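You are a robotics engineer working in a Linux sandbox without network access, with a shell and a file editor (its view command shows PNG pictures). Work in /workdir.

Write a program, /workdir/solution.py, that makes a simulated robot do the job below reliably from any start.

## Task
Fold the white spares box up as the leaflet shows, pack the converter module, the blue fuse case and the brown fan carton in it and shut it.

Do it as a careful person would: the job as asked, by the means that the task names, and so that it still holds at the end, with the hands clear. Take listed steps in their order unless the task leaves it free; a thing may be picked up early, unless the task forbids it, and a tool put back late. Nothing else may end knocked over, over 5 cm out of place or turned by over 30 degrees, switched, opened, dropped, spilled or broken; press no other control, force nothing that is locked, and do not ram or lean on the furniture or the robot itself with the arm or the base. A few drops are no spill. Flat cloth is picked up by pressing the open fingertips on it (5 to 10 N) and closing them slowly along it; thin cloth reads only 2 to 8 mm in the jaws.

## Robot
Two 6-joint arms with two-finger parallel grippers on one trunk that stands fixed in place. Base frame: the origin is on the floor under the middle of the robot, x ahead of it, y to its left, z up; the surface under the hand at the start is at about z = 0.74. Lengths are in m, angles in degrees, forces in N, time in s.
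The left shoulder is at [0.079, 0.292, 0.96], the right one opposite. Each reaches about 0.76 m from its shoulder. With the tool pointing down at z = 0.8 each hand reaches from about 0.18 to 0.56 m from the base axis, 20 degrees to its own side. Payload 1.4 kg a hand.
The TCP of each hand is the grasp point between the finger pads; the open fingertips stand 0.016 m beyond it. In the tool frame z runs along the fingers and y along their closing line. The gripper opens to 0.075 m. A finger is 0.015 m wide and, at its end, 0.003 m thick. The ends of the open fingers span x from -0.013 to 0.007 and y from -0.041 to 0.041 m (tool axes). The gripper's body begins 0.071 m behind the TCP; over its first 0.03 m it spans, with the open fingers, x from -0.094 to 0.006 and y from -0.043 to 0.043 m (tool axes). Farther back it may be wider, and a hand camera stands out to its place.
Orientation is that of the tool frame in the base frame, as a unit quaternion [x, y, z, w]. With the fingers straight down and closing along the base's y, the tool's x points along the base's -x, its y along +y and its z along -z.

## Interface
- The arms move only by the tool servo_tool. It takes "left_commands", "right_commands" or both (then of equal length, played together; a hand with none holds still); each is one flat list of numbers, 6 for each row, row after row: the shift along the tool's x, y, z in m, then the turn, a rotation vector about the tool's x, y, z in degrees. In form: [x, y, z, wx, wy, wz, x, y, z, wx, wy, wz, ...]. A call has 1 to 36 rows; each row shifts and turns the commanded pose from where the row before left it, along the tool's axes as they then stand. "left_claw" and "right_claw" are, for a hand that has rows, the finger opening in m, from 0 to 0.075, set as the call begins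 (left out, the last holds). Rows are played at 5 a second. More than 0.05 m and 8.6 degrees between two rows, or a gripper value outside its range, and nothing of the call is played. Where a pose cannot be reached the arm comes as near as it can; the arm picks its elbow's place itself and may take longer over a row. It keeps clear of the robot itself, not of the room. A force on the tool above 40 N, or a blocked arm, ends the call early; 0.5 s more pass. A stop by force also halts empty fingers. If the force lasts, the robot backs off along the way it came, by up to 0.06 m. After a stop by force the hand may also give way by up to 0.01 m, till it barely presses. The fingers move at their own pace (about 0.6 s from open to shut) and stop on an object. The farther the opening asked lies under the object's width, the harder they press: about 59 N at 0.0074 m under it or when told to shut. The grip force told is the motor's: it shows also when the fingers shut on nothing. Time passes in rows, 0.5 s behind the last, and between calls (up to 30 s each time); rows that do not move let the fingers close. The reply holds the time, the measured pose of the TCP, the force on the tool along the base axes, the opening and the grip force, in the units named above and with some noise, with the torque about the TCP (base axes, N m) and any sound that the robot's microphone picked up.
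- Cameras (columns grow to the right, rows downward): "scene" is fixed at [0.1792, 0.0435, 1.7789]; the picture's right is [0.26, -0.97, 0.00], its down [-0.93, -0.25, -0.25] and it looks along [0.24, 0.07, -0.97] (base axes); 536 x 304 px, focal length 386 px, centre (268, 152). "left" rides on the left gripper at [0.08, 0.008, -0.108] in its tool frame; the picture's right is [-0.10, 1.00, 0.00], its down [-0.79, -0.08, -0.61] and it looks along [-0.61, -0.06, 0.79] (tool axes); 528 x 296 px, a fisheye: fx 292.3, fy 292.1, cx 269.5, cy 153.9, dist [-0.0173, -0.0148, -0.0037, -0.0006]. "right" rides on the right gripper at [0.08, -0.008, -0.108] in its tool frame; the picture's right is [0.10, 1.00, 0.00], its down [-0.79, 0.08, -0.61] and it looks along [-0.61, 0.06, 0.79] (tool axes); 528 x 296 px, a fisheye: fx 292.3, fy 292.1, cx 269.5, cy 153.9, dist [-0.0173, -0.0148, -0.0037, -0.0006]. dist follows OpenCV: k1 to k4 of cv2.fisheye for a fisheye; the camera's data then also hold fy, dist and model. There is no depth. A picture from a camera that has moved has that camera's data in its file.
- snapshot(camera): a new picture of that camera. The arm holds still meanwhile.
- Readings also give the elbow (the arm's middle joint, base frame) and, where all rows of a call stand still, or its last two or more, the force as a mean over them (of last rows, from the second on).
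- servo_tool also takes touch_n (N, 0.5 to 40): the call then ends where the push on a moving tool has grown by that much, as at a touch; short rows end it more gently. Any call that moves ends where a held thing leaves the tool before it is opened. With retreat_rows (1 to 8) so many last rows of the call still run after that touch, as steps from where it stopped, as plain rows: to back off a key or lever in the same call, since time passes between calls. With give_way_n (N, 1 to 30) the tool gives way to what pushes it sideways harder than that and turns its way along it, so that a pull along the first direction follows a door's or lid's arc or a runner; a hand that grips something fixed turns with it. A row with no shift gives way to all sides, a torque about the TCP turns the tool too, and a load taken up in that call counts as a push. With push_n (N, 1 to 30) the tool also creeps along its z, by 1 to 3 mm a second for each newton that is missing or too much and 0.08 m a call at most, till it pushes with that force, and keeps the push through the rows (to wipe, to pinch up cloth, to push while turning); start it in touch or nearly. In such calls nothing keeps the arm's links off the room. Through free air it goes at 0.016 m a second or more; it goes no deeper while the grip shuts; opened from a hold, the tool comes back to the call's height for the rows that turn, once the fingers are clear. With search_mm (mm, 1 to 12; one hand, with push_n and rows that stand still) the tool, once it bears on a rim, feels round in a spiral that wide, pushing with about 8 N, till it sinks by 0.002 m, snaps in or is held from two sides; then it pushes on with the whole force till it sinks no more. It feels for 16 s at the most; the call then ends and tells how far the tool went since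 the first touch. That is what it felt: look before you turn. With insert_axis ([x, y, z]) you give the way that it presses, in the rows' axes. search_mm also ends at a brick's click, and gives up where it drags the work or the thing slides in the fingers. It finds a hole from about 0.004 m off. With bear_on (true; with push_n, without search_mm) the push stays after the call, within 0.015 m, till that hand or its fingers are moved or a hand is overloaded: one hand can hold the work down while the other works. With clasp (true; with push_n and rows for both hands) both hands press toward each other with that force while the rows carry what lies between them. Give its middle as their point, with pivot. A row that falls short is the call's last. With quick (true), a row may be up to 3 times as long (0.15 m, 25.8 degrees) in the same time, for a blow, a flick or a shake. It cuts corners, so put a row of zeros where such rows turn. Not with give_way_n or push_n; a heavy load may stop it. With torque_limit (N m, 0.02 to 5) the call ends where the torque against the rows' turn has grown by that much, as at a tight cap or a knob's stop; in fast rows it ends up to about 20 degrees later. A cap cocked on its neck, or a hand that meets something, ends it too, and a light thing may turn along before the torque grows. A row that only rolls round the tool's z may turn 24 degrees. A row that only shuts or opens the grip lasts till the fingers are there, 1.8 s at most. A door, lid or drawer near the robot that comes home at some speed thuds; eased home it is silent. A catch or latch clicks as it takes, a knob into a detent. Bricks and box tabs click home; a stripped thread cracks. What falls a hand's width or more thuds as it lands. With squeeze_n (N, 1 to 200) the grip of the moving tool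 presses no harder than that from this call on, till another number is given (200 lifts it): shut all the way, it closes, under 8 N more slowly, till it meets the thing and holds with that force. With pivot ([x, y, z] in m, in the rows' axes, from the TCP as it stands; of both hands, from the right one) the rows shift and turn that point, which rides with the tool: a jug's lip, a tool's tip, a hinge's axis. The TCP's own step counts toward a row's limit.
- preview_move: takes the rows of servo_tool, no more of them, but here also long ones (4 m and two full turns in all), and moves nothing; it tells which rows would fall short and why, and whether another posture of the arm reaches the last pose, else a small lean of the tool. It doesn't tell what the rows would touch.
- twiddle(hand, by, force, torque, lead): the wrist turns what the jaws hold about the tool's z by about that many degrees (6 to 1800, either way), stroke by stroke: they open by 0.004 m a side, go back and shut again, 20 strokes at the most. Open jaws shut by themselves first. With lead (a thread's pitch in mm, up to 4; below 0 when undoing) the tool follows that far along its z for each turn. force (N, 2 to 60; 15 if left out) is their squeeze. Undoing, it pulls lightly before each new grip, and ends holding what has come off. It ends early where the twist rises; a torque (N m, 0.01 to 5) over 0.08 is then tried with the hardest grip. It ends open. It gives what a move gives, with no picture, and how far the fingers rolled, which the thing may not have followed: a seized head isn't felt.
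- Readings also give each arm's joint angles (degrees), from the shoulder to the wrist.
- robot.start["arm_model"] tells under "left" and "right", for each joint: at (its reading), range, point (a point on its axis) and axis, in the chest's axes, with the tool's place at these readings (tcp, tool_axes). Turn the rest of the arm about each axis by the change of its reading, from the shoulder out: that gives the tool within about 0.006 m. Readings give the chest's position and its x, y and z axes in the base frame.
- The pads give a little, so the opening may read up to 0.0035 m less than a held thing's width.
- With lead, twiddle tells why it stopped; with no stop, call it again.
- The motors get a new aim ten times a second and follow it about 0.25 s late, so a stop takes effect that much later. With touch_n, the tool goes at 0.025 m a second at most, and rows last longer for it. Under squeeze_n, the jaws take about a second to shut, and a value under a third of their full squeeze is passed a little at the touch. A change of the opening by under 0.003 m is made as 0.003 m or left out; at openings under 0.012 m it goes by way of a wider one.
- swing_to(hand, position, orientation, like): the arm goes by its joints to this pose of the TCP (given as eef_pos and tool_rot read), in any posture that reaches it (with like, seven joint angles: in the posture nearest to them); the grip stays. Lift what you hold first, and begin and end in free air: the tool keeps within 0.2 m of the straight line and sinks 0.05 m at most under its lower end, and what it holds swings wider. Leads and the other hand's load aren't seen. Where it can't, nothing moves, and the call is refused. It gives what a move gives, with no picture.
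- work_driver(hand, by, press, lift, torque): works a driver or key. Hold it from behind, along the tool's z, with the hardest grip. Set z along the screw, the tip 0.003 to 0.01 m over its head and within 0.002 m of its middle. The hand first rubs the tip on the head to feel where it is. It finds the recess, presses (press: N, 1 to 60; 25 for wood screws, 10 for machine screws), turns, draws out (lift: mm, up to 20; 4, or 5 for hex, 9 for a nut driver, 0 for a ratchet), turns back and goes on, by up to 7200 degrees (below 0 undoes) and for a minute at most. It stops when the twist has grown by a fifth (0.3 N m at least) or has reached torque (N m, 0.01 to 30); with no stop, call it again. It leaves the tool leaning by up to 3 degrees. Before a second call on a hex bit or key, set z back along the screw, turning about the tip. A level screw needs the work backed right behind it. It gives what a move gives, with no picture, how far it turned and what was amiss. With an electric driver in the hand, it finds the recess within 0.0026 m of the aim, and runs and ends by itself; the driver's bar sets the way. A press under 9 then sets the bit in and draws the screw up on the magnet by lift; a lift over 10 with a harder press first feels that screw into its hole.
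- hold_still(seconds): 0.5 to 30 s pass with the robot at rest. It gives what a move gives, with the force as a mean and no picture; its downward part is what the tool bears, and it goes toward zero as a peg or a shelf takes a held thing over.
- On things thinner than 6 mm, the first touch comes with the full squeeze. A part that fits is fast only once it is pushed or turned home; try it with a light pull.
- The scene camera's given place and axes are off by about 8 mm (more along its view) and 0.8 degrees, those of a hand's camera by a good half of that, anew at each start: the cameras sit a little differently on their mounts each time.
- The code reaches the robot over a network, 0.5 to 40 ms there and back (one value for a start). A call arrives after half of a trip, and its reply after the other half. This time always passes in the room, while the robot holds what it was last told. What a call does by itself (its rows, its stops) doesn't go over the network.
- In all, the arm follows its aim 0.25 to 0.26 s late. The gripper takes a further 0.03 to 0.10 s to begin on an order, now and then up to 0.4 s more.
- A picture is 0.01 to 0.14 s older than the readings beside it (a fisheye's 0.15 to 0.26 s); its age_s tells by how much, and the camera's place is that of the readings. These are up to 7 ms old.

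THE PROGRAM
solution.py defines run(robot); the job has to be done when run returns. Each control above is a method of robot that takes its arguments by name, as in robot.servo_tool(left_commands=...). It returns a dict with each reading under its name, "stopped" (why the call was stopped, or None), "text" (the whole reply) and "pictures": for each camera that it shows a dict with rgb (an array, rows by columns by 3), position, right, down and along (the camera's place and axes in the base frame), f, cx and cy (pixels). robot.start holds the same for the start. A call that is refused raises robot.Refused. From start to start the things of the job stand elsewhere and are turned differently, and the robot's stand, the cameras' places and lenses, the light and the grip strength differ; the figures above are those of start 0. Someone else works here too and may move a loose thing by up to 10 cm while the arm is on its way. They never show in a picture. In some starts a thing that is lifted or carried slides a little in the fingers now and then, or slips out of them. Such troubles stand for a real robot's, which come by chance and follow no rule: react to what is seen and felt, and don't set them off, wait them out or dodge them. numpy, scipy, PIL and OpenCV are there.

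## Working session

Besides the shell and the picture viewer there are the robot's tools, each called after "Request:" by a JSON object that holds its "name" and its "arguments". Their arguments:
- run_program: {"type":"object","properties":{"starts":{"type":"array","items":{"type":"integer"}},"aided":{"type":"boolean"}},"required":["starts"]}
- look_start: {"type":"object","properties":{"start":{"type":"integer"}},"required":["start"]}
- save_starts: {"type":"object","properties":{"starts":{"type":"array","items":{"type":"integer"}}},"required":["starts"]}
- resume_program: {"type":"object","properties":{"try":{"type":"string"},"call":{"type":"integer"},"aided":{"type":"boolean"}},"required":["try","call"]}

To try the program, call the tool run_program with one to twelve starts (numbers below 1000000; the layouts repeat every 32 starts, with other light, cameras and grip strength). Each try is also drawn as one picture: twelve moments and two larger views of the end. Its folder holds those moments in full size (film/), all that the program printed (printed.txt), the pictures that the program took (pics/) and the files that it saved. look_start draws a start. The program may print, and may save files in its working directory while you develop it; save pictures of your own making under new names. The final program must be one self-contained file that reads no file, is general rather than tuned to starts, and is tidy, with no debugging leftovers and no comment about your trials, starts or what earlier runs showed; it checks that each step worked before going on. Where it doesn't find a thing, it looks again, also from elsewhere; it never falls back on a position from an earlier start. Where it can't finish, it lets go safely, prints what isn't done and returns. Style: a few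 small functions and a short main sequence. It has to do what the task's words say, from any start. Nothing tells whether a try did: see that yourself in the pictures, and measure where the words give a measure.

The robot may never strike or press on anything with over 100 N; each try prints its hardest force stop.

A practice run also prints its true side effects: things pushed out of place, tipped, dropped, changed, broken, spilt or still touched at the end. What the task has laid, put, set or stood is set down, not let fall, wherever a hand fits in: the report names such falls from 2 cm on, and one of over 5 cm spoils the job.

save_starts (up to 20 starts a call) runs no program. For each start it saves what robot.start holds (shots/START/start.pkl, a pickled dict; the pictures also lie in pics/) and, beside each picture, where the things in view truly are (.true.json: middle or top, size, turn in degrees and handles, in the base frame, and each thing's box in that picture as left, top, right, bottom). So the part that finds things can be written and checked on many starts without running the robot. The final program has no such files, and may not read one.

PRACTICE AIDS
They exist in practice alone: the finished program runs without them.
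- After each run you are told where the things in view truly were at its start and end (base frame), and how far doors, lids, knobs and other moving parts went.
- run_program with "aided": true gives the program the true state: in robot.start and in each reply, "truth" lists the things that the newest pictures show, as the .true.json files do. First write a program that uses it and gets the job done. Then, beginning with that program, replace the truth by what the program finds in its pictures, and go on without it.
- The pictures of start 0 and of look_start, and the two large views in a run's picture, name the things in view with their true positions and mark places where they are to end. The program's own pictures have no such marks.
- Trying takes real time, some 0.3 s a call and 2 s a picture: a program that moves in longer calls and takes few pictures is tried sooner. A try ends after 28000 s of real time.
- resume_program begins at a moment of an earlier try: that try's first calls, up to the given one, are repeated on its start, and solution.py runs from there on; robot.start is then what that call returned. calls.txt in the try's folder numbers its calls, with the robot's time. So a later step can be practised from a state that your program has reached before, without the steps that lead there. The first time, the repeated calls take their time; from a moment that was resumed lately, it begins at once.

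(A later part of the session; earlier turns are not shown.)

```bash
cd /workdir && cat src/a_geo.py src/b_box.py src/bb_table.py src/c_arm.py
```

```text
"""Fold the white spares box as its leaflet shows, pack the three spare parts in it and shut it.

Lengths are in mm and angles in degrees. The box frame lies on the table under the middle of the
box's floor, y toward the lid. A '+' in a panel's name means the +x side, away from the robot.
"""
import contextlib
import itertools

import cv2
import numpy as np
from scipy.ndimage import map_coordinates
from scipy.optimize import least_squares, minimize
from scipy.spatial.transform import Rotation

TABLE = 740.0   # height of the table top
CARD = 3.0      # thickness of the card
TIP = 15.4      # from the TCP to the fingertips
OPEN = 75.0     # widest opening of the fingers
X, Y, Z = np.eye(3)


class Trouble(Exception):
    """A step that can't be finished."""


# ---------------------------------------------------------------- geometry

def sin(degrees):
    return np.sin(np.radians(degrees))


def cos(degrees):
    return np.cos(np.radians(degrees))


def bearing(v):
    return np.degrees(np.arctan2(v[1], v[0]))


def wrap(degrees):
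    return (degrees + 180) % 360 - 180


def unit(v):
    return v / (np.linalg.norm(v, axis=-1, keepdims=True) + 1e-12)


def rot(axis, degrees):
    return cv2.Rodrigues(np.asarray(axis, float) * np.radians(degrees))[0]


def square(axes):
    """Rounded axes made exactly square."""
    return Rotation.from_matrix(axes).as_matrix()


def pose(position, axes=np.eye(3)):
    T = np.eye(4)
    T[:3, :3], T[:3, 3] = axes, position
    return T


def inv(T):
    return pose(-T[:3, :3].T @ T[:3, 3], T[:3, :3].T)


def apply(T, points):
    return np.asarray(points, float) @ T[:3, :3].T + T[:3, 3]


def turn_about(point, axis, degrees):
    R = rot(axis, degrees)
    return pose(point - R @ point, R)


def from_vector(v):
    """A pose from its shift and its rotation vector."""
    return pose(v[:3], rot(v[3:6], 1))


def to_vector(T):
    return np.r_[T[:3, 3], np.degrees(Rotation.from_matrix(T[:3, :3]).as_rotvec())]


def on_table(x, y, yaw=0.0):
    return pose([x, y, TABLE], rot(Z, yaw))


def place_of(T):
    """x, y and yaw of a pose."""
    return np.array([T[0, 3], T[1, 3], bearing(T[:, 0])])


def raised(T, height):
    return pose([0, 0, height]) @ T


def pointing(camera, lean=0.0, toward=None):
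    """Tool axes: the camera at that bearing, the fingers down but for a lean toward a bearing."""
    down = rot(Z, camera) @ np.diag([1.0, -1.0, -1.0])
    toward = camera + 180 if toward is None else toward
    return rot([sin(toward), -cos(toward), 0], lean) @ down


def tip_at(point, axes, tip=(0, 0, TIP)):
    """The pose of the TCP that has a point of the tool at a given place."""
    return pose(np.asarray(point, float) - axes @ tip, axes)


# ---------------------------------------------------------------- pictures

class Picture:
    """A picture with the pose and the lens of its camera."""

    def __init__(self, data, camera=None, white=None, far=9999.0):
        self.data, self.far = data, far   # beyond far, the white leaflet may be the background
        axes = np.column_stack([data['right'], data['down'], data['along']])
        given = pose(np.array(data['position']) * 1000, square(axes))
        self.camera = given if camera is None else camera
        self.focal = np.array([data['f'], data.get('fy', data['f'])])
        self.centre = np.array([data['cx'], data['cy']])
        rgb = data['rgb'].astype(np.float32) + 1
        lowest = rgb.min(axis=2)
        self.white = np.median(rgb[lowest >= np.percentile(lowest, 96)], axis=0) if white is None else white
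        self.rgb = rgb / self.white
        self.free = np.zeros(rgb.shape[:2], np.uint8)
        self.free[8:-8, 8:-8] = 1

    def cover(self, corners):
        """Take what a convex body hides out of the free part of the picture."""
        a, b = np.array(list(itertools.combinations(corners, 2))).transpose(1, 0, 2)
        hull = cv2.convexHull(self.project(np.linspace(a, b, 6)).reshape(-1, 2).astype(np.int32))
        cv2.fillConvexPoly(self.free, hull, 0)
        cv2.polylines(self.free, [hull], True, 0, 5)

    def shows(self, pixels):
        return map_coordinates(self.free, [pixels[..., 1], pixels[..., 0]], order=0) > 0

    def project(self, points):
        P = apply(inv(self.camera), points)
        if self.data.get('model') == 'fisheye':
            r = np.hypot(P[..., 0], P[..., 1]) + 1e-9
            t = np.minimum(np.arctan2(r, P[..., 2]), 1.45)
            scale = t * np.polyval([*self.data['dist'][::-1], 1], t * t) / r
        else:
            scale = 1 / np.maximum(P[..., 2], 1.0)
        return P[..., :2] * scale[..., None] * self.focal + self.centre

    def colours(self, pixels):
        """Red, green and blue as parts of white; zero outside the picture."""
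        at = [pixels[..., 1], pixels[..., 0]]
        return [map_coordinates(self.rgb[..., c], at, order=1) for c in range(3)]

    def kinds(self, blur):
        """A map of the picture: 1 on white card, -1 on wood, 0 on anything else."""
        r, _, b = np.moveaxis(self.rgb, 2, 0)
        card = (b > 0.72 * r) & (b > 0.42)
        wood = (b < 0.64 * r) & (r > 0.3)
        return cv2.GaussianBlur(card.astype(np.float32) - wood, (0, 0), blur)


# ---------------------------------------------------------------- the box and how it is seen

def blank():
    """Each panel's parent and outline on the flat blank: anticlockwise, the crease first."""
    def band(y0, half0, y1, half1):
        return np.sign(y1 - y0) * np.array([(-half0, 0), (half0, 0), (half1, 0), (-half1, 0)]) + \
            np.outer([y0, y0, y1, y1], [0, 1])

    def mirrored(outline, sx, sy=1):
        outline = np.array(outline) * (sx, sy)
        return outline if sx * sy > 0 else np.roll(outline[::-1], 2, axis=0)

    side = [(101.5, 78.2), (101.5, -78.2), (155, -78.2), (155, 78.2)]
    ear = [(105, 78.2), (153, 78.2), (153, 118.7), (143, 138.8), (105, 138.8)]
    wing = [(97, 282.8), (97, 141), (108.4, 144.5), (121, 155), (131.8, 170.3), (142.6, 190.5), (142.6, 265)]
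    panels = {'floor': (None, band(-81.5, 101.5, 81.5, 101.5)),
              'front': ('floor', band(-81.5, 102.7, -134.5, 102.7)),
              'top': ('front', band(-134.5, 99.2, -141.3, 99)),
              'inner': ('top', band(-141.3, 99, -193.3, 96.1)),
              'back': ('floor', band(81.5, 101.7, 134.7, 101.7)),
              'lid': ('back', band(134.7, 98, 287.5, 98)),
              'flap': ('lid', band(287.5, 93.3, 334.2, 81))}
    for sx, s in ((1, '+'), (-1, '-')):
        panels['side' + s] = ('floor', mirrored(side, sx))
        panels['front ear' + s] = ('side' + s, mirrored(ear, sx, -1))
        panels['back ear' + s] = ('side' + s, mirrored(ear, sx))
        panels['wing' + s] = ('lid', mirrored(wing, sx))
    return panels


PANELS = blank()
NAMES = list(PANELS)
LOCKED = 89.5   # the angle of the creases that the front wall's tabs hold


def depth_in(outline, points):
    """How far points lie inside a convex anticlockwise outline."""
    inward = unit(np.roll(outline, -1, axis=0) - outline)[:, ::-1] * (-1, 1)
    return (points[..., :2] @ inward.T - (outline * inward).sum(1)).min(axis=-1)


def rim_points():
    """Points round both faces of all panels: place, outward direction, face (1: upper), own panel,
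    and the panel across a crease or -1."""
    rows = []
    for k, (_, outline) in enumerate(PANELS.values()):
        for a, b in zip(outline, np.roll(outline, -1, axis=0)):
            count, along = int(np.linalg.norm(b - a) / 5), unit(b - a)
            rows += [(*(a + (b - a) * (i + 0.5) / count), CARD / 2, along[1], -along[0], 0, face, k)
                     for i in range(count) for face in (1, -1)]
    rows = np.array(rows)
    points, outward, face, owner = rows[:, :3], rows[:, 3:6], rows[:, 6], rows[:, 7].astype(int)
    across = np.full(len(rows), -1)
    for k, (_, outline) in enumerate(PANELS.values()):
        across[depth_in(outline, points + outward) > 0] = k
    points[(points[:, 1] < -193) & (np.abs(np.abs(points[:, 0]) - 55.5) < 17.5), 1] -= 2.9   # the tabs
    points += np.where(across[:, None] < 0, np.outer(face, Z), outward) * CARD / 2
    return points, outward, face, owner, across


RIM, OUTWARD, FACE, OWNER, ACROSS = rim_points()


def folded(angles):
    """Each panel's pose, from the flat blank to the box frame."""
    poses = {'floor': np.eye(4)}
    for name in NAMES[1:]:
        parent, (a, b, *_) = PANELS[name]
        poses[name] = poses[parent] @ turn_about(np.r_[a, CARD / 2], np.r_[unit(b - a), 0], angles[name])
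    return np.array(list(poses.values()))


def carried(poses, owner, points):
    return np.einsum('nij,nj->ni', poses[owner, :3, :3], points) + poses[owner, :3, 3]


class Edges:
    """The edges of white card that a camera should see against something darker or a brown cut edge."""

    def __init__(self, picture, frame, angles, leave_out=()):
        poses = frame @ folded(angles)
        eye = picture.camera[:3, 3]
        points = carried(poses, OWNER, RIM)
        ray = unit(points - eye)
        outward = np.einsum('nij,nj->ni', poses[OWNER, :3, :3], OUTWARD)
        facing = -FACE * (ray * poses[OWNER, :3, 2]).sum(1)
        covered, backed = np.full((2, len(RIM)), -np.inf)
        for k, T in enumerate(poses):
            start, way = apply(inv(T), eye), (points - eye) @ T[:3, :3]
            t = (CARD / 2 - start[2]) / (way[:, 2] + 1e-9)
            depth = depth_in(PANELS[NAMES[k]][1], start + way * t[:, None])
            depth[(OWNER == k) | (ACROSS == k) | (t < 0)] = -np.inf
            covered = np.where(t < 0.995, np.maximum(covered, depth), covered)
            backed = np.where(t < 0.995, backed, np.maximum(backed, depth))
        cut = ACROSS < 0
        fold = ~cut & (FACE * (ray * poses[ACROSS, :3, 2]).sum(1) > 0.03)
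        clear = (cut | fold) & (facing > 0.15) & (backed < -3.5)
        beside_cut = cut & ((ray * outward).sum(1) < -0.35) & ((facing > 0) | (backed > 0))
        keep = (clear | beside_cut) & (covered < -3.5) & ~np.isin(OWNER, leave_out)
        keep &= picture.shows(picture.project(points))
        self.owner, self.local, self.outward, self.clear = OWNER[keep], RIM[keep], OUTWARD[keep], clear[keep]
        self.darkward = np.where(beside_cut[:, None], np.outer(-FACE, Z), OUTWARD)[keep]
        over_wood = (points[:, 2] - TABLE) * ray[:, 0] < (points[:, 0] - picture.far) * ray[:, 2]
        self.lit = ((FACE * poses[OWNER, 2, 2] > 0.4) & over_wood | (beside_cut & (facing <= 0)))[keep]

    def points(self, frame, angles, out=0.0):
        return carried(frame @ folded(angles), self.owner, self.local + out * self.outward)

    def find(self, picture, frame, angles, reach):
        """Per edge point: whether a white edge is found within reach (pixels), where, its normal,
        and whether one is bound to show there: the face is lit and nothing dark is in the way."""
        poses = frame @ folded(angles)
        at, beside = (picture.project(carried(poses, self.owner, self.local + d))
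                      for d in (0, np.cross(Z, self.outward)))
        normal = unit(beside - at)[:, ::-1] * (1, -1)
        beyond = picture.project(carried(poses, self.owner, self.local + self.darkward))
        normal *= np.sign(((beyond - at) * normal).sum(1))[:, None]
        steps = np.arange(-reach - 2.5, reach + 2.6, 0.5)
        pixels = at[:, None] + normal[:, None] * steps[:, None]
        r, _, b = picture.colours(pixels)
        paleness = b / (r + 1e-3)
        drop = b[:, 3:-7] - b[:, 7:-3]
        inner, outer = np.s_[:, 1:-9], np.s_[:, 9:-1]
        good = (paleness[inner] > 0.62) & (b[inner] > 0.25) & (drop > 0.07) & picture.shows(pixels)[outer]
        good &= (paleness[inner] > paleness[outer] + 0.12) | (b[outer] < 0.55 * b[inner])
        score = good * np.minimum(drop, 0.2 + drop / 10) * np.exp(-0.5 * (steps[5:-5] / reach) ** 2)
        rows, best = np.arange(len(at)), score.argmax(1)
        near = np.abs(np.arange(drop.shape[1]) - best[:, None]) <= 3
        weight = near * np.maximum(drop - drop[rows, best, None] / 2, 1e-6)
        shift = (weight * steps[5:-5]).sum(1) / weight.sum(1)
        return good[rows, best], at + normal * shift[:, None], normal, self.lit & (r[:, len(steps) // 2] > 0.4)


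def search_place(picture, frame, angles, reach, swing, step, leave_out=()):
    """The pose within reach and swing of the given one where the box's outline fits the picture best."""
    edges = Edges(picture, frame, angles, leave_out)
    kinds = picture.kinds(2.0)
    pairs = np.array([edges.points(np.eye(4), angles, out * step)[edges.clear][::2] for out in (-0.7, 0.7)])
    line = np.arange(-reach, reach + 1, step)
    shifts = np.array(list(itertools.product(line, line, [0])))
    best = (-np.inf, frame)
    for yaw in np.arange(-swing, swing + 1, step / 2.5):
        turned = frame @ pose([0, 0, 0], rot(Z, yaw))
        pixels = picture.project(apply(turned, pairs) + shifts[:, None, None])
        seen = map_coordinates(kinds, [pixels[..., 1], pixels[..., 0]], order=0)
        score = (np.minimum(seen[:, 0], -seen[:, 1]) + 0.3 * (seen[:, 0] - seen[:, 1])).sum(1)
        best = max(best, (score.max(), pose(shifts[score.argmax()]) @ turned), key=lambda b: b[0])
    return best[1]


def search_angle(picture, frame, angles, name, low, high):
    """The angle of one crease, from low to high, that the picture bears out best; None if its panel doesn't show."""
    def evidence(angle):
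        trial = {**angles, name: angle}
        edges = Edges(picture, frame, trial)
        found, _, _, due = edges.find(picture, frame, trial, 2.5)
        own = np.isin(edges.owner, branch(name))
        return found.sum() - 0.6 * (due & ~found).sum() - abs(angle - angles[name]) / 20, found[own].sum(), angle
    _, count, angle = max(map(evidence, np.arange(low, high + 1, 2.5)))
    return angle if count >= 9 else None


def branch(name):
    """The numbers of a panel and of all that hang on it."""
    return [NAMES.index(name)] + [k for child, (parent, _) in PANELS.items() if parent == name
                                  for k in branch(child)]


def fit_box(picture, frame, angles, reaches, leave_out=(), tilt=1.0):
    """Fit the box's pose and its folded creases to a picture.

    Gives the pose, the angles, the number of edge points that agree and their share of those expected.
    """
    free = [name for name in NAMES[1:] if angles[name] not in (0, LOCKED)]
    spread = np.r_[12, 12, 5 * tilt, tilt, tilt, 4, [4] * len(free)]
    pivot = pose(apply(inv(frame), apply(picture.camera, [0, 0, 200])) * (1, 1, 0))

    def state(v):
        bent = {name: angles[name] + d for name, d in zip(free, v[6:])}
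        return frame @ pivot @ from_vector(v) @ inv(pivot), {**angles, **bent}

    def misfit(v):
        off = ((picture.project(edges.points(*state(v))) - seen) * normal).sum(1)[found]
        return np.r_[off / (1 + reach / 5), v / spread]

    v = np.zeros(len(spread))
    for reach in reaches:
        edges = Edges(picture, *state(v), leave_out)
< truncated lines 350-498 >
...ain(self, joints):
        """The pose of the TCP, and each joint's place and axis."""
        T, points, axes = np.eye(4), [], []
        for point, axis, angle in zip(self.points, self.axes, joints - self.home):
            points.append(apply(T, point))
            axes.append(T[:3, :3] @ axis)
            T = T @ turn_about(point, axis, angle)
        return T @ self.tool, np.array(points), np.array(axes)

    def forward(self, joints):
        return self.chain(joints)[0]

    def torques(self, joints, point, force):
        """What each joint gives to a force at a point of the tool."""
        T, points, axes = self.chain(joints)
        return np.cross(axes, apply(T, point) - points) @ force

    def inverse(self, goal, joints, offsets, lever=200):
        """The joint angles for a pose, found from the given ones, and by how much they miss it.

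        A miss in orientation counts as the way that the end of the lever goes.
        """
        for _ in range(50):
            T, points, axes = self.chain(joints)
            error = np.r_[goal[:3, 3] - T[:3, 3], lever * cv2.Rodrigues(goal[:3, :3] @ T[:3, :3].T)[0].ravel()]
            J, miss = np.radians(np.hstack([np.cross(axes, T[:3, 3] - points), lever * axes])), np.linalg.norm(error)
            for _ in range(2):
                step = np.linalg.solve(J @ J.T + (0.01 + miss / 12) * np.eye(6), J @ error)
                allowed = np.clip(joints + step, *(self.limits + offsets))
                J[(allowed == joints) & (step != 0)] = 0
            before, joints = joints, allowed
            if np.abs(joints - before).max() < 0.02:
                break
        return joints, miss


class Hand:
    """An arm with its gripper and camera. Poses are true ones; commands are in the terms of the readings."""

    def __init__(self, rig, name, start):
        self.rig, self.name = rig, name
        self.arm = Arm(start['arm_model'][name],
                       pose(1000 * np.array(start['chest position']), np.transpose(start['chest axes'])))
        self.offsets, self.trim = np.zeros((2, 6))
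        self.command = self.reading
        self.mount = inv(self.reading) @ Picture(start['pictures'][name]).camera
        self.white, self.holding, self.adrift = None, False, False

    def read(self, what):
        return np.array(self.rig.readings[f'{self.name}_{what}'])

    @property
    def reading(self):
        return pose(1000 * self.read('eef_pos'), Rotation.from_quat(self.read('tool_rot')).as_matrix())

    @property
    def joints(self):
        return self.read('joint angles')[JOINTS] + self.offsets

    @property
    def pose(self):
        return self.arm.forward(self.joints) @ inv(self.arm.forward(self.joints - self.offsets)) @ self.reading

    @property
    def gap(self):
        return 1000 * float(self.read('finger_gap'))

    @property
    def laden(self):
        return self.gap > 20 and self.read('grasp_force') > 8

    def radial(self, point):
        """The bearing of a point from the shoulder."""
        return bearing(point[:2] - self.arm.points[0, :2])

    def distance(self, points):
        """How far points lie from the shoulder, seen from above."""
        return np.linalg.norm((points - self.arm.points[0])[..., :2], axis=-1)

    def posture(self, goal):
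        """The joint angles for any pose, and by how much they miss it."""
        heading = self.radial(goal[:3, 3]) * self.arm.axes[0, 2]
        roll = wrap(self.radial(goal[:3, 3]) + 180 - bearing(goal[:, 0])) * self.arm.axes[0, 2]
        seed = np.clip(np.r_[heading, 25, 85, 60, 90, roll], *self.arm.limits)
        return self.arm.inverse(goal, seed, self.offsets)

    def ease(self, poses):
        """How well the arm runs through these poses: above 0 if clear of joint limits, table and trunk."""
        joints, scores = self.posture(poses[0])[0], [20]
        for T in poses:
            joints, miss = self.arm.inverse(T, joints, self.offsets)
            if miss > 1:
                return -miss
            bulk, wrist = np.vstack([apply(T, BULK), T[:3, 3]]), self.arm.chain(joints)[1][3:5]
            scores += [np.abs(self.arm.limits + self.offsets - joints).min() - 2, (joints[2] - self.offsets[2] - 14) / 1.8,
                       bulk[:-1, 2].min() - TABLE - 15, wrist[:, 2].min() - TABLE - 60,
                       off_trunk(bulk) - 35, off_trunk(wrist) - 70,
                       self.distance(bulk).min() - 110]
        return min(scores)

    def choose(self, options, poses_of):
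        """The easiest of some options, the earlier ones preferred, or None if the arm can do none."""
        best, best_score = None, -np.inf
        for rank, option in enumerate(options):
            handicap = 8 * rank / len(options)
            if best_score >= 20 - handicap:
                break
            ease = self.ease(poses_of(option))
            if ease > 0 and ease - handicap > best_score:
                best, best_score = option, ease - handicap
        return best

    def lead(self, goal, force, point):
        """How far the soft joints' commands must lead a pose for a point of the tool to push with a force."""
        joints = self.arm.inverse(goal, self.joints, self.offsets)[0]
        give = self.arm.torques(joints, point, force) / STIFFNESS
        return give / max(1, np.linalg.norm((self.arm.forward(joints + give) - goal)[:3, 3]) / MOST_GIVE)

    def aim(self, goal, press=0.0, point=FINGERTIP):
        """The command that brings the arm to a pose while a point of the tool presses down."""
        joints = self.arm.inverse(goal, self.joints, self.offsets)[0]
        return self.arm.forward(joints - self.offsets + self.trim + self.lead(goal, -press * Z, point))

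    def play(self, commands, gap=None, squeeze=200, still=0, step=30, turn=7):
        """Run through commands in rows; tells whether the last was reached without a stop."""
        way = [self.command]
        for T in commands:
            move = to_vector(inv(way[-1]) @ T)
            count = int(max(np.linalg.norm(move[:3]) / step, np.linalg.norm(move[3:]) / turn)) + 1
            way += [way[-1] @ from_vector(move * (i + 1) / count) for i in range(count)]
        way += way[-1:] * still
        grip = {} if gap is None else {f'{self.name}_claw': float(np.clip(gap, 0, OPEN)) / 1000, 'squeeze_n': squeeze}
        for first in range(0, len(way) - 1, 36):
            part = way[first:first + 37]
            rows = [to_vector(inv(a) @ b) * [1e-3, 1e-3, 1e-3, 1, 1, 1] for a, b in zip(part, part[1:])]
            self.command = part[-1]
            if not self.rig.act('servo_tool', **{f'{self.name}_commands': np.ravel(rows).tolist()}, **grip):
                return False
        return True

    def go(self, *goals, press=0.0, **how):
        return self.play([self.aim(T, press) for T in goals], **how)

    def learn(self, goal, gain=0.7):
        """Trim the joints' commands by what the arm lags behind a pose."""
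        lag = self.arm.inverse(goal, self.joints, self.offsets)[0] - self.joints
        self.trim = np.clip(self.trim + gain * lag, -MOST_TRIM, MOST_TRIM)

    def settle(self, goal, within=1.5, **how):
        """Go to a pose in free air and make up for friction and sag."""
        self.go(goal, **how)
        for _ in range(4):
            if np.linalg.norm(apply(self.pose - goal, FINGERTIP)) > within:
                self.learn(goal)
                self.go(goal)

    def lift(self, height, **how):
        """Stop pressing and go straight up."""
        self.holding, self.trim = False, np.zeros(6)
        self.go(self.pose, raised(self.pose, height), step=20, **how)

    def travel(self, goal, gap=None, over=None):
        """Go anywhere, by way of a height over the table: if none is given, one that clears the box."""
        def high(joints):
            T = self.arm.forward(joints)
            T = raised(T, max(0, TABLE + (over or self.rig.height() + 55) - T[2, 3]))
            joints, miss = self.arm.inverse(T, joints, self.offsets)
            return joints if miss < 1 else self.arm.inverse(T, joints, self.offsets, 40)[0]

        if self.holding:
            self.lift(30)
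        self.trim = np.zeros(6)
        last = self.posture(goal)[0]
        for _ in range(3):
            start, end = high(self.joints), high(last)
            way = [*map(high, np.linspace(start, end, int(np.abs(end - start).max() / 12) + 2)), last]
            if self.play([self.arm.forward(j - self.offsets) for j in way], gap, still=2, step=45, turn=8):
                return self.realign()
            self.lift(40)
        raise Trouble(f"the {self.name} hand can't get to where it is needed")

    def realign(self):
        """A stop leaves the robot's own aim only roughly known; a move to an absolute pose sets it anew."""
        if self.adrift:
            with contextlib.suppress(self.rig.robot.Refused):
                self.adrift = not self.rig.act(
                    'swing_to', hand=self.name, position=(self.command[:3, 3] / 1000).tolist(),
                    orientation=Rotation.from_matrix(self.command[:3, :3]).as_quat().tolist(),
                    like=self.read('joint angles').tolist())
                self.rig.wait(0.5)

    def park(self):
        """Draw the hand back to its own side."""
        side = np.sign(self.arm.points[0, 1])
        rest = pose([260, 460 * side, TABLE + 260], pointing(180 + 40 * side))
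        if np.linalg.norm(self.pose[:3, 3] - rest[:3, 3]) > 50:
            self.travel(rest, OPEN)

    def view(self, target, around=0.0, distance=320.0):
        """Point the camera at a place from about that far, and from so far round from the arm's own side."""
        def at(option):
            further, lean, swing = option
            axes = pointing(self.radial(target) + 180 + around * swing, lean)
            return [tip_at(target, axes, apply(self.mount, [0, 0, distance + further]))]

        def clear(option):
            tcp = at(option)[0][:3, 3]
            return tcp[2] > TABLE + self.rig.height(tcp) + 40

        option = self.choose([*filter(clear, itertools.product((0, 50, 110, 180), (0, -12, 12, 24), (1, 0.5)))], at)
        if option:
            self.travel(*at(option), None if self.laden else OPEN)
        return option is not None

    def photo(self):
        """A picture of the hand's camera, the gripper's own parts taken out of it."""
        data = self.rig.call('snapshot', camera=self.name)['pictures'][self.name]
        picture = Picture(data, self.pose @ self.mount, self.white, self.rig.table.far if self.rig.table else 9999.0)
        for side in (1, -1):
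            picture.cover(apply(self.pose, (FINGER + [0, self.gap / 2, 0]) * [1, side, 1]))
        picture.cover(apply(self.pose, PALM))
        return picture

    def press_on(self, grip, press, gap=0.0, lookout=None):
        """Set the fingers on the box in a pose given in its frame, and keep them pressed there."""
        self.travel(self.rig.frame @ (raised(grip, 85) if lookout is None else lookout), OPEN)
        on = self.rig.look(self) @ grip
        self.go(raised(on, 60))
        self.settle(raised(on, 10), gap=gap)
        self.go(on, press=3, step=5)
        self.holding = self.go(on, press=press)


def off_trunk(points):
    """The least distance of some points from the beam that carries the shoulders."""
    return np.hypot(np.maximum(points[:, 0] - 167, 0), np.maximum(points[:, 2] - 860, 0)).min()


class Section:
    """Moves of a hand in an upright plane across the box, the fingers closing in that plane.

    A way point is (inward, up, gap, tilt[, press]): the place of one fingertip from the origin, the
    opening, the tilt of the gripper's body toward the inside, and a force downward.
    """

    def __init__(self, hand, origin, outward, camera, lean=0.0, finger='inner'):
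        self.hand, self.origin, self.frame = hand, np.r_[origin, 0], hand.rig.frame
        self.out = rot(Z, outward) @ X
        self.axes = pointing(camera, lean)
        self.sign = -np.sign(self.axes[:, 1] @ self.out) * (1 if finger == 'inner' else -1)
        self.corner, self.last = 6.5 * np.sign(lean), None

    def tip(self, gap):
        return np.array([self.corner, self.sign * gap / 2, TIP])

    def pose(self, inward, up, gap, tilt, *_):
        axes = rot(np.cross(self.out, Z), tilt) @ self.axes
        return self.frame @ tip_at(self.origin - inward * self.out + up * Z, axes, self.tip(gap))

    def hover(self, *point):
        """Come to a way point over the box and look where the box is."""
        self.hand.travel(self.pose(*point), gap=point[2])
        self.frame, self.last = self.hand.rig.look(self.hand), point

    def review(self, point, *creases):
        """Draw back to a way point and look what has become of some creases."""
        hand, rig = self.hand, self.hand.rig
        hand.travel(self.pose(*point), OPEN)
        if not rig.see(hand.photo(), creases):
            rig.inspect(hand, *creases, sideways=True)

    def go(self, *way, **how):
        self.last = way[-1][:4]
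        return self.hand.play([self.hand.aim(self.pose(*w), sum(w[4:]), self.tip(w[2])) for w in way], **how)

    def settle(self, point, **how):
        self.hand.settle(self.pose(*point), **how)
        self.last = point

    def swing(self, crease, radius, last, gap, tilt):
        """Push a panel up round its crease to an angle, square to its face and only as hard as it takes."""
        hand, free, force, before = self.hand, self.hand.trim, 2.0, 0.0
        for _ in range(50):
            tip = apply(inv(self.frame) @ hand.pose, self.tip(hand.gap)) - self.origin
            angle = bearing((tip @ self.out + crease[0], tip[2] - crease[1]))
            if angle >= last:
                return
            force, before = np.clip(force + (before + 4 - angle) / 5, 1, 13), angle
            ahead = min(angle + 8, last + 3)
            point = (crease[0] - radius * cos(ahead), crease[1] + radius * sin(ahead), gap, tilt)
            push = force * self.frame[:3, :3] @ (cos(ahead) * Z - sin(ahead) * self.out)
            hand.trim = free + hand.lead(self.pose(*point), push, self.tip(gap))
            self.go(point, gap=gap)

    def follow(self, *way, step=9, again=0):
        """Go through way points in short steps, making up after each for what the arm lags behind.

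        A way point that is missed is tried again up to so many times.
        """
        for point in way:
            start, end = np.array(self.last), np.array(point)
            count = int(np.abs((end - start) * [1, 1, 0.7, 1.5]).max() / step) + 1
            for part in [*np.linspace(0, 1, count + 1)[1:], *[1] * again]:
                w = start + (end - start) * part
                if self.go(w, gap=w[2] if abs(end[2] - start[2]) > 1 else None):
                    self.hand.learn(self.pose(*w))
                if part == 1 and np.linalg.norm(apply(self.hand.pose - self.pose(*w), self.tip(w[2]))) < 1.5:
                    break
```

```bash
cd /workdir && sed -n 186,200p src/b_box.py && cat src/bb_table.py && sed -n 1,28p src/c_arm.py && cat src/d_rig.py src/e_move.py
```

```text
    v = np.zeros(len(spread))
    for reach in reaches:
        edges = Edges(picture, *state(v), leave_out)
        found, seen, normal, due = edges.find(picture, *state(v), reach)
        count = found.sum()

        def loss(z):
            rho = np.array([z, np.ones_like(z), np.zeros_like(z)])
            rho[:, :count] = np.log1p(2 * z[:count]) / 2, 1 / (1 + 2 * z[:count]), 0 * z[:count]
            return rho
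        v = least_squares(misfit, v, loss=loss, x_scale=spread, max_nfev=5).x
    agree = int((np.abs(misfit(v)[:count]) < 1).sum())
    return *state(v), agree, agree / max(1, (found | due).sum())




# ---------------------------------------------------------------- the table and the parts on it

def grid(xs, ys, z):
    """Points over a level plane, x along the columns."""
    x, y = np.meshgrid(xs, ys)
    return np.dstack([x, y, np.full(x.shape, float(z))])


class Table:
    """Where the table top is free, where its near edge lies and where the leaflet begins."""
    XS, YS = np.arange(100, 900, 5), np.arange(-600, 800, 5)

    def __init__(self, pictures, frame):
        cells = grid(self.XS, self.YS, TABLE)
        wood, card = np.zeros((2, *cells.shape[:2]))
        for picture in pictures:
            r, g, b = picture.colours(picture.project(cells))
            wood += (b < 0.64 * r) & (b > 0.25 * r) & (np.abs(g - 0.7 * r) < 0.11 * r) & (r > 0.3)
            card += (b > 0.75 * r) & (b > 0.5)
        on_blank = np.any([depth_in(outline, apply(inv(frame), cells)) > -12 for _, outline in PANELS.values()], axis=0)
        top = cv2.morphologyEx(((wood > card) | on_blank).astype(np.uint8), cv2.MORPH_OPEN, np.ones((7, 7)))
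        labels = cv2.connectedComponents(top)[1]
        top = (labels == labels[on_blank][0]).astype(np.uint8)
        top = cv2.morphologyEx(top, cv2.MORPH_CLOSE, np.ones((23, 23)), borderValue=0)
        self.inland = 5 * cv2.distanceTransform(top, cv2.DIST_L2, 3)
        rows = top[(self.YS > -200) & (self.YS < 600)]
        self.edge = np.percentile(self.XS[rows.argmax(axis=1)][rows.any(axis=1)], 35)
        leaflet = (card > wood) & ~on_blank & (cells[..., 0] > self.edge + 250) & (np.abs(cells[..., 1] - 300) < 300)
        leaflet = cv2.morphologyEx(leaflet.astype(np.uint8), cv2.MORPH_OPEN, np.ones((13, 9)))
        self.far = cells[leaflet > 0][:, 0].min(initial=900)

    def bears(self, point):
        """Whether a finger can be set on the table at a point."""
        inland = self.inland[np.abs(self.YS - point[1]).argmin(), np.abs(self.XS - point[0]).argmin()]
        return inland > 20 and self.edge + 20 < point[0] < self.far - 30


class Part:
    """One of the things to pack, known by the look of its top face."""

    def __init__(self, name, size, face, marks, colour):
        self.name, self.size, self.colour, self.pose = name, np.array(size), colour, None
        self.reach, self.symmetry = np.array(face) / 2, 90 if size[0] == size[1] else 180
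        canvas = np.ones((400, 400, 3), np.float32)
        for (x, y, length, width, ring), shade in marks:
            centre, half = np.array([200 + 4 * x, 200 + 4 * y], int), np.array([2 * length, 2 * width])
            if ring:
                cv2.circle(canvas, centre, int(half[0]), shade, 6 * ring)
            else:
                cv2.rectangle(canvas, centre - half, centre + half, shade, -1)
        self.canvas = np.log(cv2.GaussianBlur(canvas, (0, 0), 4))

    def template(self, step):
        """Points over the top face, and its colours there."""
        points = grid(*(np.arange(-(r // step), r // step + 1) * step for r in self.reach), self.size[2])
        pixels = (200 + 4 * points).astype(int)
        return points, self.canvas[pixels[..., 1], pixels[..., 0]]

    def find(self, picture, middle, reach):
        """Look for the part within reach of a place; tells whether it is there."""
        def seen(points):
            return np.log(np.dstack(picture.colours(picture.project(points))) + 0.05)

        def likeness(v):
            return cv2.matchTemplate(seen(apply(on_table(*v), points)), colours, cv2.TM_CCOEFF_NORMED)[0, 0]

        points, colours = self.template(2)
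        line = np.arange(-reach - 50, reach + 50, 2)
        area, best = grid(line, line, self.size[2]), (0, None)
        for yaw in range(0, 360, 12):
            places = apply(on_table(*middle[:2], yaw), area)
            there = seen(places)
            scores = cv2.matchTemplate(there, colours, cv2.TM_CCOEFF_NORMED)
            centres = tuple(slice(n // 2, n // 2 + m) for n, m in zip(points.shape, scores.shape))
            scores *= self.colour(*np.moveaxis(np.exp(there), 2, 0))[centres]
            k = np.unravel_index(scores.argmax(), scores.shape)
            best = max(best, (scores[k], [*places[centres][k][:2], yaw]), key=lambda b: b[0])
        if best[0] < 0.4:
            return False
        points, colours = self.template(1)
        fit = minimize(lambda v: -likeness(v), best[1], method='Nelder-Mead', options={
            'initial_simplex': best[1] + 4 * np.eye(4, 3, -1), 'xatol': 0.2, 'fatol': 0.01})
        if -fit.fun > 0.6:
            x, y, yaw = fit.x
            before = 0 if self.pose is None else place_of(self.pose)[2]
            self.pose = on_table(x, y, yaw - self.symmetry * round((yaw - before) / self.symmetry))
        return -fit.fun > 0.6


def share(mask, size):
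    """How much of a square round each cell is set."""
    return cv2.blur(mask.astype(np.float32), (size, size))


def spare_parts():
    white, ink = (1.0, 1.0, 1.05), (0.27, 0.22, 0.2)
    return [Part('converter module', (76, 44, 18), (62, 38),
                 [((0, 0, 70, 46, 0), (0.45, 0.45, 0.4)), ((0, 0, 58, 33, 0), (0.58, 0.58, 0.58)),
                  ((0, 0, 44, 16, 0), white), ((0, 0, 38, 4, 0), (0.65, 0.65, 0.65))],
                 lambda r, g, b: (share((g > 1.3 * r) & (g > 1.3 * b), 45) > 0.01) & (share(b > 0.8 * r, 13) > 0.8)),
            Part('blue fuse case', (70, 45, 19), (68, 43),
                 [((0, 0, 70, 45, 0), (0.18, 0.33, 0.78)), ((0, 0, 54, 22, 0), white),
                  ((0, 0, 48, 5, 0), (0.65, 0.65, 0.65))],
                 lambda r, g, b: share(b > 1.8 * r, 35) > 0.12),
            Part('brown fan carton', (50, 50, 18), (44, 44),
                 [((0, 0, 52, 52, 0), (0.82, 0.63, 0.41)), ((0, 9.5, 21, 21, 1), ink),
                  ((0, -12.25, 39, 6, 0), (0.55, 0.43, 0.3))],
                 lambda r, g, b: share((b < 0.75 * r) & (g < 0.9 * r) & (r > 0.25), 17) > 0.8)]

# ---------------------------------------------------------------- arms and hands

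JOINTS = [0, 1, 3, 4, 5, 6]                            # of the seven readings, those that move
STIFFNESS = np.array([80, 80, 80, 10, 10, 10]) * 17.45   # of the joints, N mm for each degree
MOST_GIVE = 105                                        # of the tool under a push, mm
MOST_TRIM = np.array([5, 5, 4, 20, 20, 8])
FINGERTIP = np.array([0, 0, TIP])
SEEN_TIPS = np.array([[7.2, -38.6, 12], [7.2, 38.6, 12]])   # ends of the open fingers as a camera sees them
FINGER = np.array([(7, 0, 14), (7, 2, 14), (-7, 0, 14), (7, 0, -58), (7, 22, -50), (-20, 32, -62),
                   (-55, 0, -40), (-55, 20, -45)])
PALM = np.array(list(itertools.product((7, -60), (-48, 48), (-66, -80))))
BULK = np.array([*itertools.product((-94, 6), (-43, 43), (-71, -101)),
                 *itertools.product((62, 100), (-25, 25), (-95, -128))])   # corners of gripper and camera


class Arm:
    """The kinematics of an arm."""

    def __init__(self, model, chest):
        self.home = np.array(model['at'])[JOINTS]
        self.limits = np.array(model['range'])[JOINTS].T
        self.points = apply(chest, 1000 * np.array(model['point'])[JOINTS])
        self.axes = unit(np.array(model['axis'])[JOINTS]) @ chest[:3, :3].T
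        self.tool = chest @ pose(1000 * np.array(model['tcp']), square(np.transpose(model['tool_axes'])))

    def chain(self, joints):
        """The pose of the TCP, and each joint's place and axis."""


# ---------------------------------------------------------------- the robot and what it knows

REACHES = (16, 11, 7, 4, 2.5)   # how far edges are sought in the rounds of a fit, in pixels


class Rig:
    """Both hands, and the box as it was last seen."""

    def __init__(self, robot):
        self.robot, self.readings = robot, robot.start
        self.left, self.right = self.hands = [Hand(self, name, robot.start) for name in ('left', 'right')]
        self.frame, self.angles = on_table(430, 190), dict.fromkeys(NAMES[1:], 0.0)
        self.parts, self.table, self.picture = spare_parts(), None, None
        self.clicks = 0   # heard so far
        self.loose = []   # panels whose angles are too uncertain to find the box by

    def call(self, tool, **arguments):
        reply = getattr(self.robot, tool)(**arguments)
        if 'clock' in reply:
            self.readings = reply
        self.clicks += reply.get('heard', '').count('click')
        return reply

    def act(self, tool, **arguments):
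        """Move or wait; tells whether that ran to its end.

        A stop takes the push off both hands: a hand that holds the box down takes it up again.
        """
        reply = self.call(tool, **arguments)
        if not reply['stopped'] and not any('out of reach' in key for key in reply):
            return True
        held = [(hand, hand.command) for hand in self.hands if hand.holding]
        for hand in self.hands:
            hand.command, hand.holding, hand.adrift = hand.reading, False, True
        for hand, command in held:
            hand.holding = hand.play([command])
        return False

    def wait(self, seconds):
        return self.act('hold_still', seconds=seconds)

    def scene(self):
        return Picture(self.call('snapshot', camera='scene')['pictures']['scene'])

    def other(self, hand):
        return self.left if hand is self.right else self.right

    def hand_for(self, point):
        """The right hand, or the left for a point that is too far from it; the other makes room."""
        hand = self.right if self.right.distance(point) < max(620, self.left.distance(point) + 50) else self.left
        self.other(hand).park()
        return hand

    def height(self, point=None):
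        """How high the box stands over the table, all of it or the part of it near a point."""
        rim = carried(folded(self.angles), OWNER, RIM)
        if point is not None:
            rim = rim[np.linalg.norm((apply(self.frame, rim) - point)[:, :2], axis=1) < 130]
        return rim[:, 2].max(initial=45)

    def see(self, picture, creases=(), tilt=1.0):
        """Find the box in a picture, and the angles of creases (name, least, most) that were just worked."""
        unsure = self.loose + [k for name, _, _ in creases for k in branch(name)]
        level = on_table(*place_of(self.frame))
        fits = [fit_box(picture, level, self.angles, REACHES, unsure, tilt)]
        for reach, swing, step in ((30, 8, 5), (130, 28, 10)):
            frame = search_place(picture, level, self.angles, reach, swing, step, unsure)
            fits.append(fit_box(picture, frame, self.angles, REACHES, unsure, tilt))
            frame, angles, count, share = max(fits, key=lambda fit: fit[2] * fit[3])
            if count >= 70 and share >= 0.9:
                break
        for name, least, most in creases:
            angles[name] = search_angle(picture, frame, angles, name, least, most)
            if angles[name] is None:
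                return False
        if creases:
            frame, angles, count, share = fit_box(picture, frame, angles, REACHES[-2:], self.loose, tilt)
        if count < 55 or share < 0.76:
            return False
        self.frame, self.angles, self.picture = frame, angles, picture
        return True

    def inspect(self, hand, *creases, at=(0, 20, 0), sideways=False):
        """Find the box and the angles of creases from a place that shows it whole; from others if need be."""
        if not self.other(hand).holding:
            self.other(hand).park()
        views = [(0, 310), (-60, 340), (60, 340), (0, 420)]
        for around, distance in views[1:] + views[:1] if sideways else views:
            if hand.view(apply(self.frame, at), around, distance) and self.see(hand.photo(), creases):
                return self.frame
        raise Trouble('the box is not to be seen')

    def look(self, hand):
        """Find the box from where a hand is, or else from farther off; the hand keeps its place over the box."""
        stance, inspected = inv(self.frame) @ hand.pose, False
        for _ in range(3):
            if not self.see(hand.photo()) and not inspected:
                inspected = self.inspect(hand) is not None
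            elif np.linalg.norm(self.frame[:3] @ stance[:, 3] - hand.pose[:3, 3]) < 30:
                break
            hand.travel(self.frame @ stance)
        return self.frame


def find_blank(rig):
    """Find the flat blank anywhere in the scene picture; the picture is given back."""
    picture = rig.scene()
    frame = search_place(picture, on_table(430, 190), rig.angles, 224, 180, 16)
    frame = search_place(picture, frame, rig.angles, 20, 8, 5)
    picture.blank, _, count, _ = fit_box(picture, frame, rig.angles, (5, 3, 2))
    rig.frame = on_table(*place_of(picture.blank))
    return picture if count >= 130 else None


def align_camera(hand, pictures):
    """Shift the camera's mount so that the fingertips are expected where they show."""
    brightest = np.max([picture.rgb.max(axis=2) for picture in pictures], axis=0)
    lens = Picture(pictures[0].data, hand.mount)
    ends = []
    for column, row in lens.project(SEEN_TIPS).astype(int) - 32:
        patch = cv2.resize(brightest[row:row + 72, column:column + 64], None, fx=4, fy=4)
        dark, bright = np.percentile(patch, (3, 60))
        count, labels = cv2.connectedComponents((patch < dark + 0.45 * (bright - dark)).astype(np.uint8))
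        rows, columns = np.nonzero(labels == 1 + np.bincount(labels[-1], minlength=count + 1)[1:].argmax())
        end = np.array([columns[rows < rows.min() + 8].mean() + 0.5, rows.min()])
        ends.append(end / 4 - 0.5 + (column, row))
    shift = least_squares(lambda v: (lens.project(SEEN_TIPS + v) - ends).ravel(), np.zeros(3)).x
    hand.mount = pose(-shift) @ hand.mount


def calibrate(rig, hand, doubt):
    """Find an arm's joint offsets from pictures of the flat blank, whose place is known to within doubt."""
    def misfit(v):
        box = on_table(*known + v[6:])
        errors = [to_vector(inv(box @ camera @ inv(hand.mount)) @ hand.arm.forward(joints + v[:6]))
                  for joints, camera in views]
        return np.r_[np.ravel(errors * np.array([1, 1, 1, 3, 3, 3])) / 2, v[:6] / 3, v[6:] / doubt]

    def solve():
        v = least_squares(misfit, np.r_[hand.offsets, 0, 0, 0], loss='soft_l1').x
        hand.offsets, rig.frame = v[:6], on_table(*known + v[6:])

    known, views, pictures = place_of(rig.frame), [], []
    for around, distance in ((0, 360), (60, 270), (-60, 270), (0, 240), (30, 330), (-30, 330), (0, 420)):
        target = rig.frame[:3, 3] - rot(Z, hand.radial(rig.frame[:3, 3])) @ X * 50
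        if len(views) < 4 and hand.view(target, around, distance):
            picture = hand.photo()
            if rig.see(picture, tilt=1.5 if views else 5.0):
                pictures.append(picture)
                views.append((hand.joints - hand.offsets, inv(rig.frame) @ picture.camera))
                solve()
    if len(views) < 3:
        raise Trouble(f'the {hand.name} camera does not find the blank')
    hand.white = np.median([picture.white for picture in pictures], axis=0)
    align_camera(hand, pictures)
    solve()
    for picture, (_, camera) in zip(pictures, views):
        picture.camera = rig.frame @ camera
    return pictures


PART_SPOTS = np.array([(380, -90, TABLE), (580, -90, TABLE), (580, -270, TABLE), (360, -280, TABLE)])


def survey(rig):
    """Find the blank, the table's bounds and the parts, and learn how the arms truly stand."""
    for hand in rig.hands:
        hand.park()
    scene = find_blank(rig) or find_blank(rig)
    pictures = calibrate(rig, rig.left, (15, 15, 1))
    rig.left.park()
    pictures += calibrate(rig, rig.right, (6, 6, 0.6))
    if scene:
        scene.camera = rig.frame @ inv(scene.blank) @ scene.camera
        pictures.append(scene)
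    for spot in PART_SPOTS:
        if rig.right.view(spot):
            pictures.append(rig.right.photo())
            for part in rig.parts:
                if part.pose is None:
                    part.find(pictures[-1], spot, 260)
    rig.right.park()
    rig.table = Table(pictures, rig.frame)


# ---------------------------------------------------------------- sliding the box about

STANCES = [(camera, lean) for lean in (0, 20, -20, 35, -32, 45, 55, 62) for camera in (180, 90, -90, -135, 135)]

# Edges to turn the box by: the crease that has to be flat, a point of the edge, the way to push.
TURNING_EDGES = [(name, np.array([sx * x, y, 0]), np.array([sx * way[0], way[1], 0]))
                 for sx, s in ((1, '+'), (-1, '-'))
                 for name, x, y, way in (('inner', 97, -167, -X), ('flap', 88, 305, -X),
                                         ('wing' + s, 143, 230, -X), ('side' + s, 125, -139, Y))]
MASS_CENTRE, GYRATION = 50 * Y, 140.0   # of the blank


def stroke(hand, start, end, press, stances=STANCES):
    """Press the shut fingers on a point and draw them along to another; tells whether the arm reaches that far."""
    def way(stance):
        camera, lean = stance
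        return [tip_at(p, pointing(outward + camera, lean, outward)) for p in np.linspace(start, end, 4)]

    outward = hand.radial((start + end) / 2)
    stance = hand.choose(stances, way)
    if stance is None:
        return False
    first, *rest = way(stance)
    hand.travel(raised(first, 50), gap=0)
    hand.settle(raised(first, 12), within=4)
    hand.go(first, press=press, step=5)
    hand.go(*rest, press=press, step=12)
    lead = np.zeros(3)
    for _ in range(3):
        lag = (end - apply(hand.pose, FINGERTIP)) * (1, 1, 0)
        if 4 < np.linalg.norm(lag) < 70:
            lead += 0.8 * lag
            hand.go(pose(lead) @ rest[-1], press=press, step=12)
    hand.lift(60, gap=0)
    return True


def crowding(rig, places, margin=10):
    """How much the box, at these places (x, y, yaw), would crowd the leaflet, the parts and the table's edge."""
    outline = carried(folded(rig.angles), OWNER, RIM)[::3]
    parts = [part.pose[:3, 3] for part in rig.parts if part.pose is not None]
    total = 0.0
    for place in places:
        rim = apply(on_table(*place), outline)
        total += 5 * max(0, rim[:, 0].max() + margin - rig.table.far)
        total += 5 * max(0, rig.table.edge + 25 + margin - rim[:, 0].mean())
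        total += sum(max(0, 45 + margin - np.linalg.norm(rim - part, axis=1).min()) for part in parts)
    return total


def pushes(rig, frame, turn):
    """The strokes on an edge that begin a turn of the box, each with the pose it leaves; the freest first."""
    found = []
    for name, point, way in TURNING_EDGES:
        lever = np.cross(point - MASS_CENTRE, way)[2]
        after = frame @ turn_about(MASS_CENTRE + np.cross(Z, way) * GYRATION ** 2 / lever, Z, np.clip(turn, -25, 25))
        start, end = apply(frame, point - 20 * way), apply(after, point - 3 * way)
        if lever * turn > 0 and rig.angles[name] < 4 and rig.table.bears(start) and rig.table.bears(end):
            found.append((crowding(rig, [place_of(after)], 35) - abs(lever) / 10, start, end, after))
    return [push[1:] for push in sorted(found, key=lambda push: push[0])]


def plan_turn(rig, here, goal):
    """The freest spot at which to turn the box on its way to a goal, and by how much."""
    def cost(plan):
        spot, turn = plan
        route = np.array([here, [*spot, here[2]], [*spot, here[2] + turn], [*goal[:2], here[2] + turn]])
        length = np.abs(np.diff(route, axis=0)).sum() + 2000 * (not pushes(rig, on_table(*route[1]), turn))
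        return crowding(rig, np.linspace(route[:-1], route[1:], 5).reshape(-1, 3), 30) + length

    least = wrap(goal[2] - here[2])
    spots = [here[:2], *itertools.product(np.arange(max(310, rig.table.edge + 70), 470, 30), (190, 240, 290))]
    return min(itertools.product(spots, (least, least - 360 * np.sign(least))), key=cost)


def turn_box(rig, turn):
    """Push on an edge far from the box's middle, so that it turns; tells whether one was in reach."""
    for start, end, after in pushes(rig, rig.frame, turn):
        if stroke(rig.left, start, end, 3.5, STANCES[:20]):
            rig.frame = after
            return True
    return False


def slide_box(rig, spot):
    """Press a finger on the floor and draw the box to a spot."""
    move = np.r_[spot - rig.frame[:2, 3], 0]
    aside = np.clip(420 - rig.frame[0, 3] - move[0] / 2, -45, 45 if rig.angles['side+'] < 4 else 10)
    start = rig.frame[:3, 3] + CARD * Z + aside * X
    if not stroke(rig.left, start, start + 1.1 * move, 5, STANCES[:15]):
        raise Trouble('the box is out of reach')
    rig.frame = pose(move) @ rig.frame


def carry_box(rig, goal):
    """Pinch the rolled front wall and slide the box by it."""
    def grip(lean):
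        return tip_at([-10, -78, 32], pointing(180, lean))

    hand, there = rig.left, on_table(*goal)
    lean = hand.choose((0, 15, -15, 30), lambda a: [raised(T @ grip(a), z) for T in (rig.frame, there) for z in (0, 90)])
    if lean is None:
        return slide_box(rig, goal[:2])
    hand.travel(raised(rig.frame @ grip(lean), 60), 45)
    hand.settle(raised(rig.frame @ grip(lean), 35), within=3)
    hand.settle(rig.frame @ grip(lean), within=3, step=15)
    hand.go(rig.frame @ grip(lean), gap=0, squeeze=25, still=4)
    hand.settle(there @ grip(lean), within=3, step=15, turn=4)
    hand.go(hand.pose, gap=40, still=2)
    hand.lift(70)
    rig.frame = there


def shift_box(rig, x, y, slack=1.0):
    """Bring the box to a place, its lid to the left; a little short of it or askew if the leaflet is near."""
    places = [np.array([x - back, y, yaw]) for back in (0, 8, 16, 30, 50) for yaw in (0, 5, 9)]
    goal = min(places, key=lambda place: crowding(rig, [place]) + x - place[0] + place[2] / 2)
    for _ in range(24):
        here = place_of(rig.frame)
        askew = abs(wrap(goal[2] - here[2])) > 5 * slack
        if not askew and np.all(np.abs(goal - here)[:2] < slack * np.array([10, 15])):
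            return
        if rig.angles['front'] == LOCKED:
            carry_box(rig, goal)
        elif askew:
            spot, turn = plan_turn(rig, here, goal)
            if np.hypot(*(here[:2] - spot)) > 25 or not turn_box(rig, turn):
                slide_box(rig, np.array(spot))
        else:
            slide_box(rig, goal[:2])
        slack *= 1.05
        rig.inspect(rig.left)
    raise Trouble("the box doesn't slide to where it can be worked")


# ---------------------------------------------------------------- moving the parts

FAR_SPOT = np.array([640, 130, TABLE])


def look_for(rig, part):
    """Find a part from near by; if it isn't where it was, search the table and the box for it."""
    def found(spot, around, distance, reach):
        hand = rig.hand_for(spot)
        beyond = spot + rot(Z, hand.radial(spot) + around) @ X * 40
        return hand.view(beyond, around, distance) and part.find(hand.photo(), spot, reach)

    last = [] if part.pose is None else [part.pose[:3, 3]]
    for around, spot in itertools.product((0, 50, -50), [*last, *PART_SPOTS, rig.frame[:3, 3], FAR_SPOT]):
        if found(spot, around, 290, 260):
            if np.linalg.norm(part.pose[:3, 3] - spot) < 25 or found(part.pose[:3, 3], around, 270, 50):
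                return
    raise Trouble(f'the {part.name} is not to be found')


def free_spot(rig, part, nearest, farthest):
    """A place near a part that is in easy reach, out of the box's way and apart from the other parts."""
    cells, here = grid(Table.XS, Table.YS, TABLE), part.pose[:3, 3]
    reach = rig.right.distance(cells)
    score = 3 * np.minimum(rig.table.inland, 55) - np.linalg.norm(cells - here, axis=2) / 8
    for other in rig.parts:
        if other is not part and other.pose is not None:
            apart = np.linalg.norm(np.linspace(here, cells, 6)[1:] - other.pose[:3, 3], axis=3)
            score += np.minimum(apart.min(axis=0), 85) + np.minimum(apart[-1], 110)
    score[(reach > farthest) | (reach < nearest) | (cells[..., 0] < 290) | (cells[..., 1] > -120)] = -np.inf
    return cells.reshape(-1, 3)[score.argmax()]


def drag(rig, part, spot):
    """Press a finger on a part and draw it to a spot, or as far that way as the arm can."""
    here = part.pose[:3, 3]
    hand, ahead = rig.hand_for(here), unit(spot - here)
    finger = part.size[2] * Z + ahead * (7 if hand.distance(here) < 600 else -3)
    for end in (spot, (here + spot) / 2, here + 40 * ahead):
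        if stroke(hand, here + finger, end + finger, 5):
            part.pose = pose(end - here) @ part.pose
            return
    raise Trouble(f'the {part.name} is out of reach')


def gather_parts(rig):
    """Draw the parts that are in the box's way or too far off to free spots."""
    def astray(part):
        return part.pose[1, 3] > -95 or rig.right.distance(part.pose[:3, 3]) > 535

    for part in rig.parts:
        if part.pose is None:
            look_for(rig, part)
    for _ in range(9):
        strays = [part for part in rig.parts if astray(part)]
        if not strays:
            return rig.right.park()
        part = min(strays, key=lambda p: p.pose[0, 3] + 2 * p.pose[1, 3])
        look_for(rig, part)
        if astray(part):
            drag(rig, part, free_spot(rig, part, 320, 505))
            look_for(rig, part)
    raise Trouble("the parts can't be cleared out of the box's way")


def make_room(rig):
    rig.inspect(rig.left)
    shift_box(rig, max(380, rig.table.edge + 45), 250)
    gather_parts(rig)
    rig.inspect(rig.left)
```

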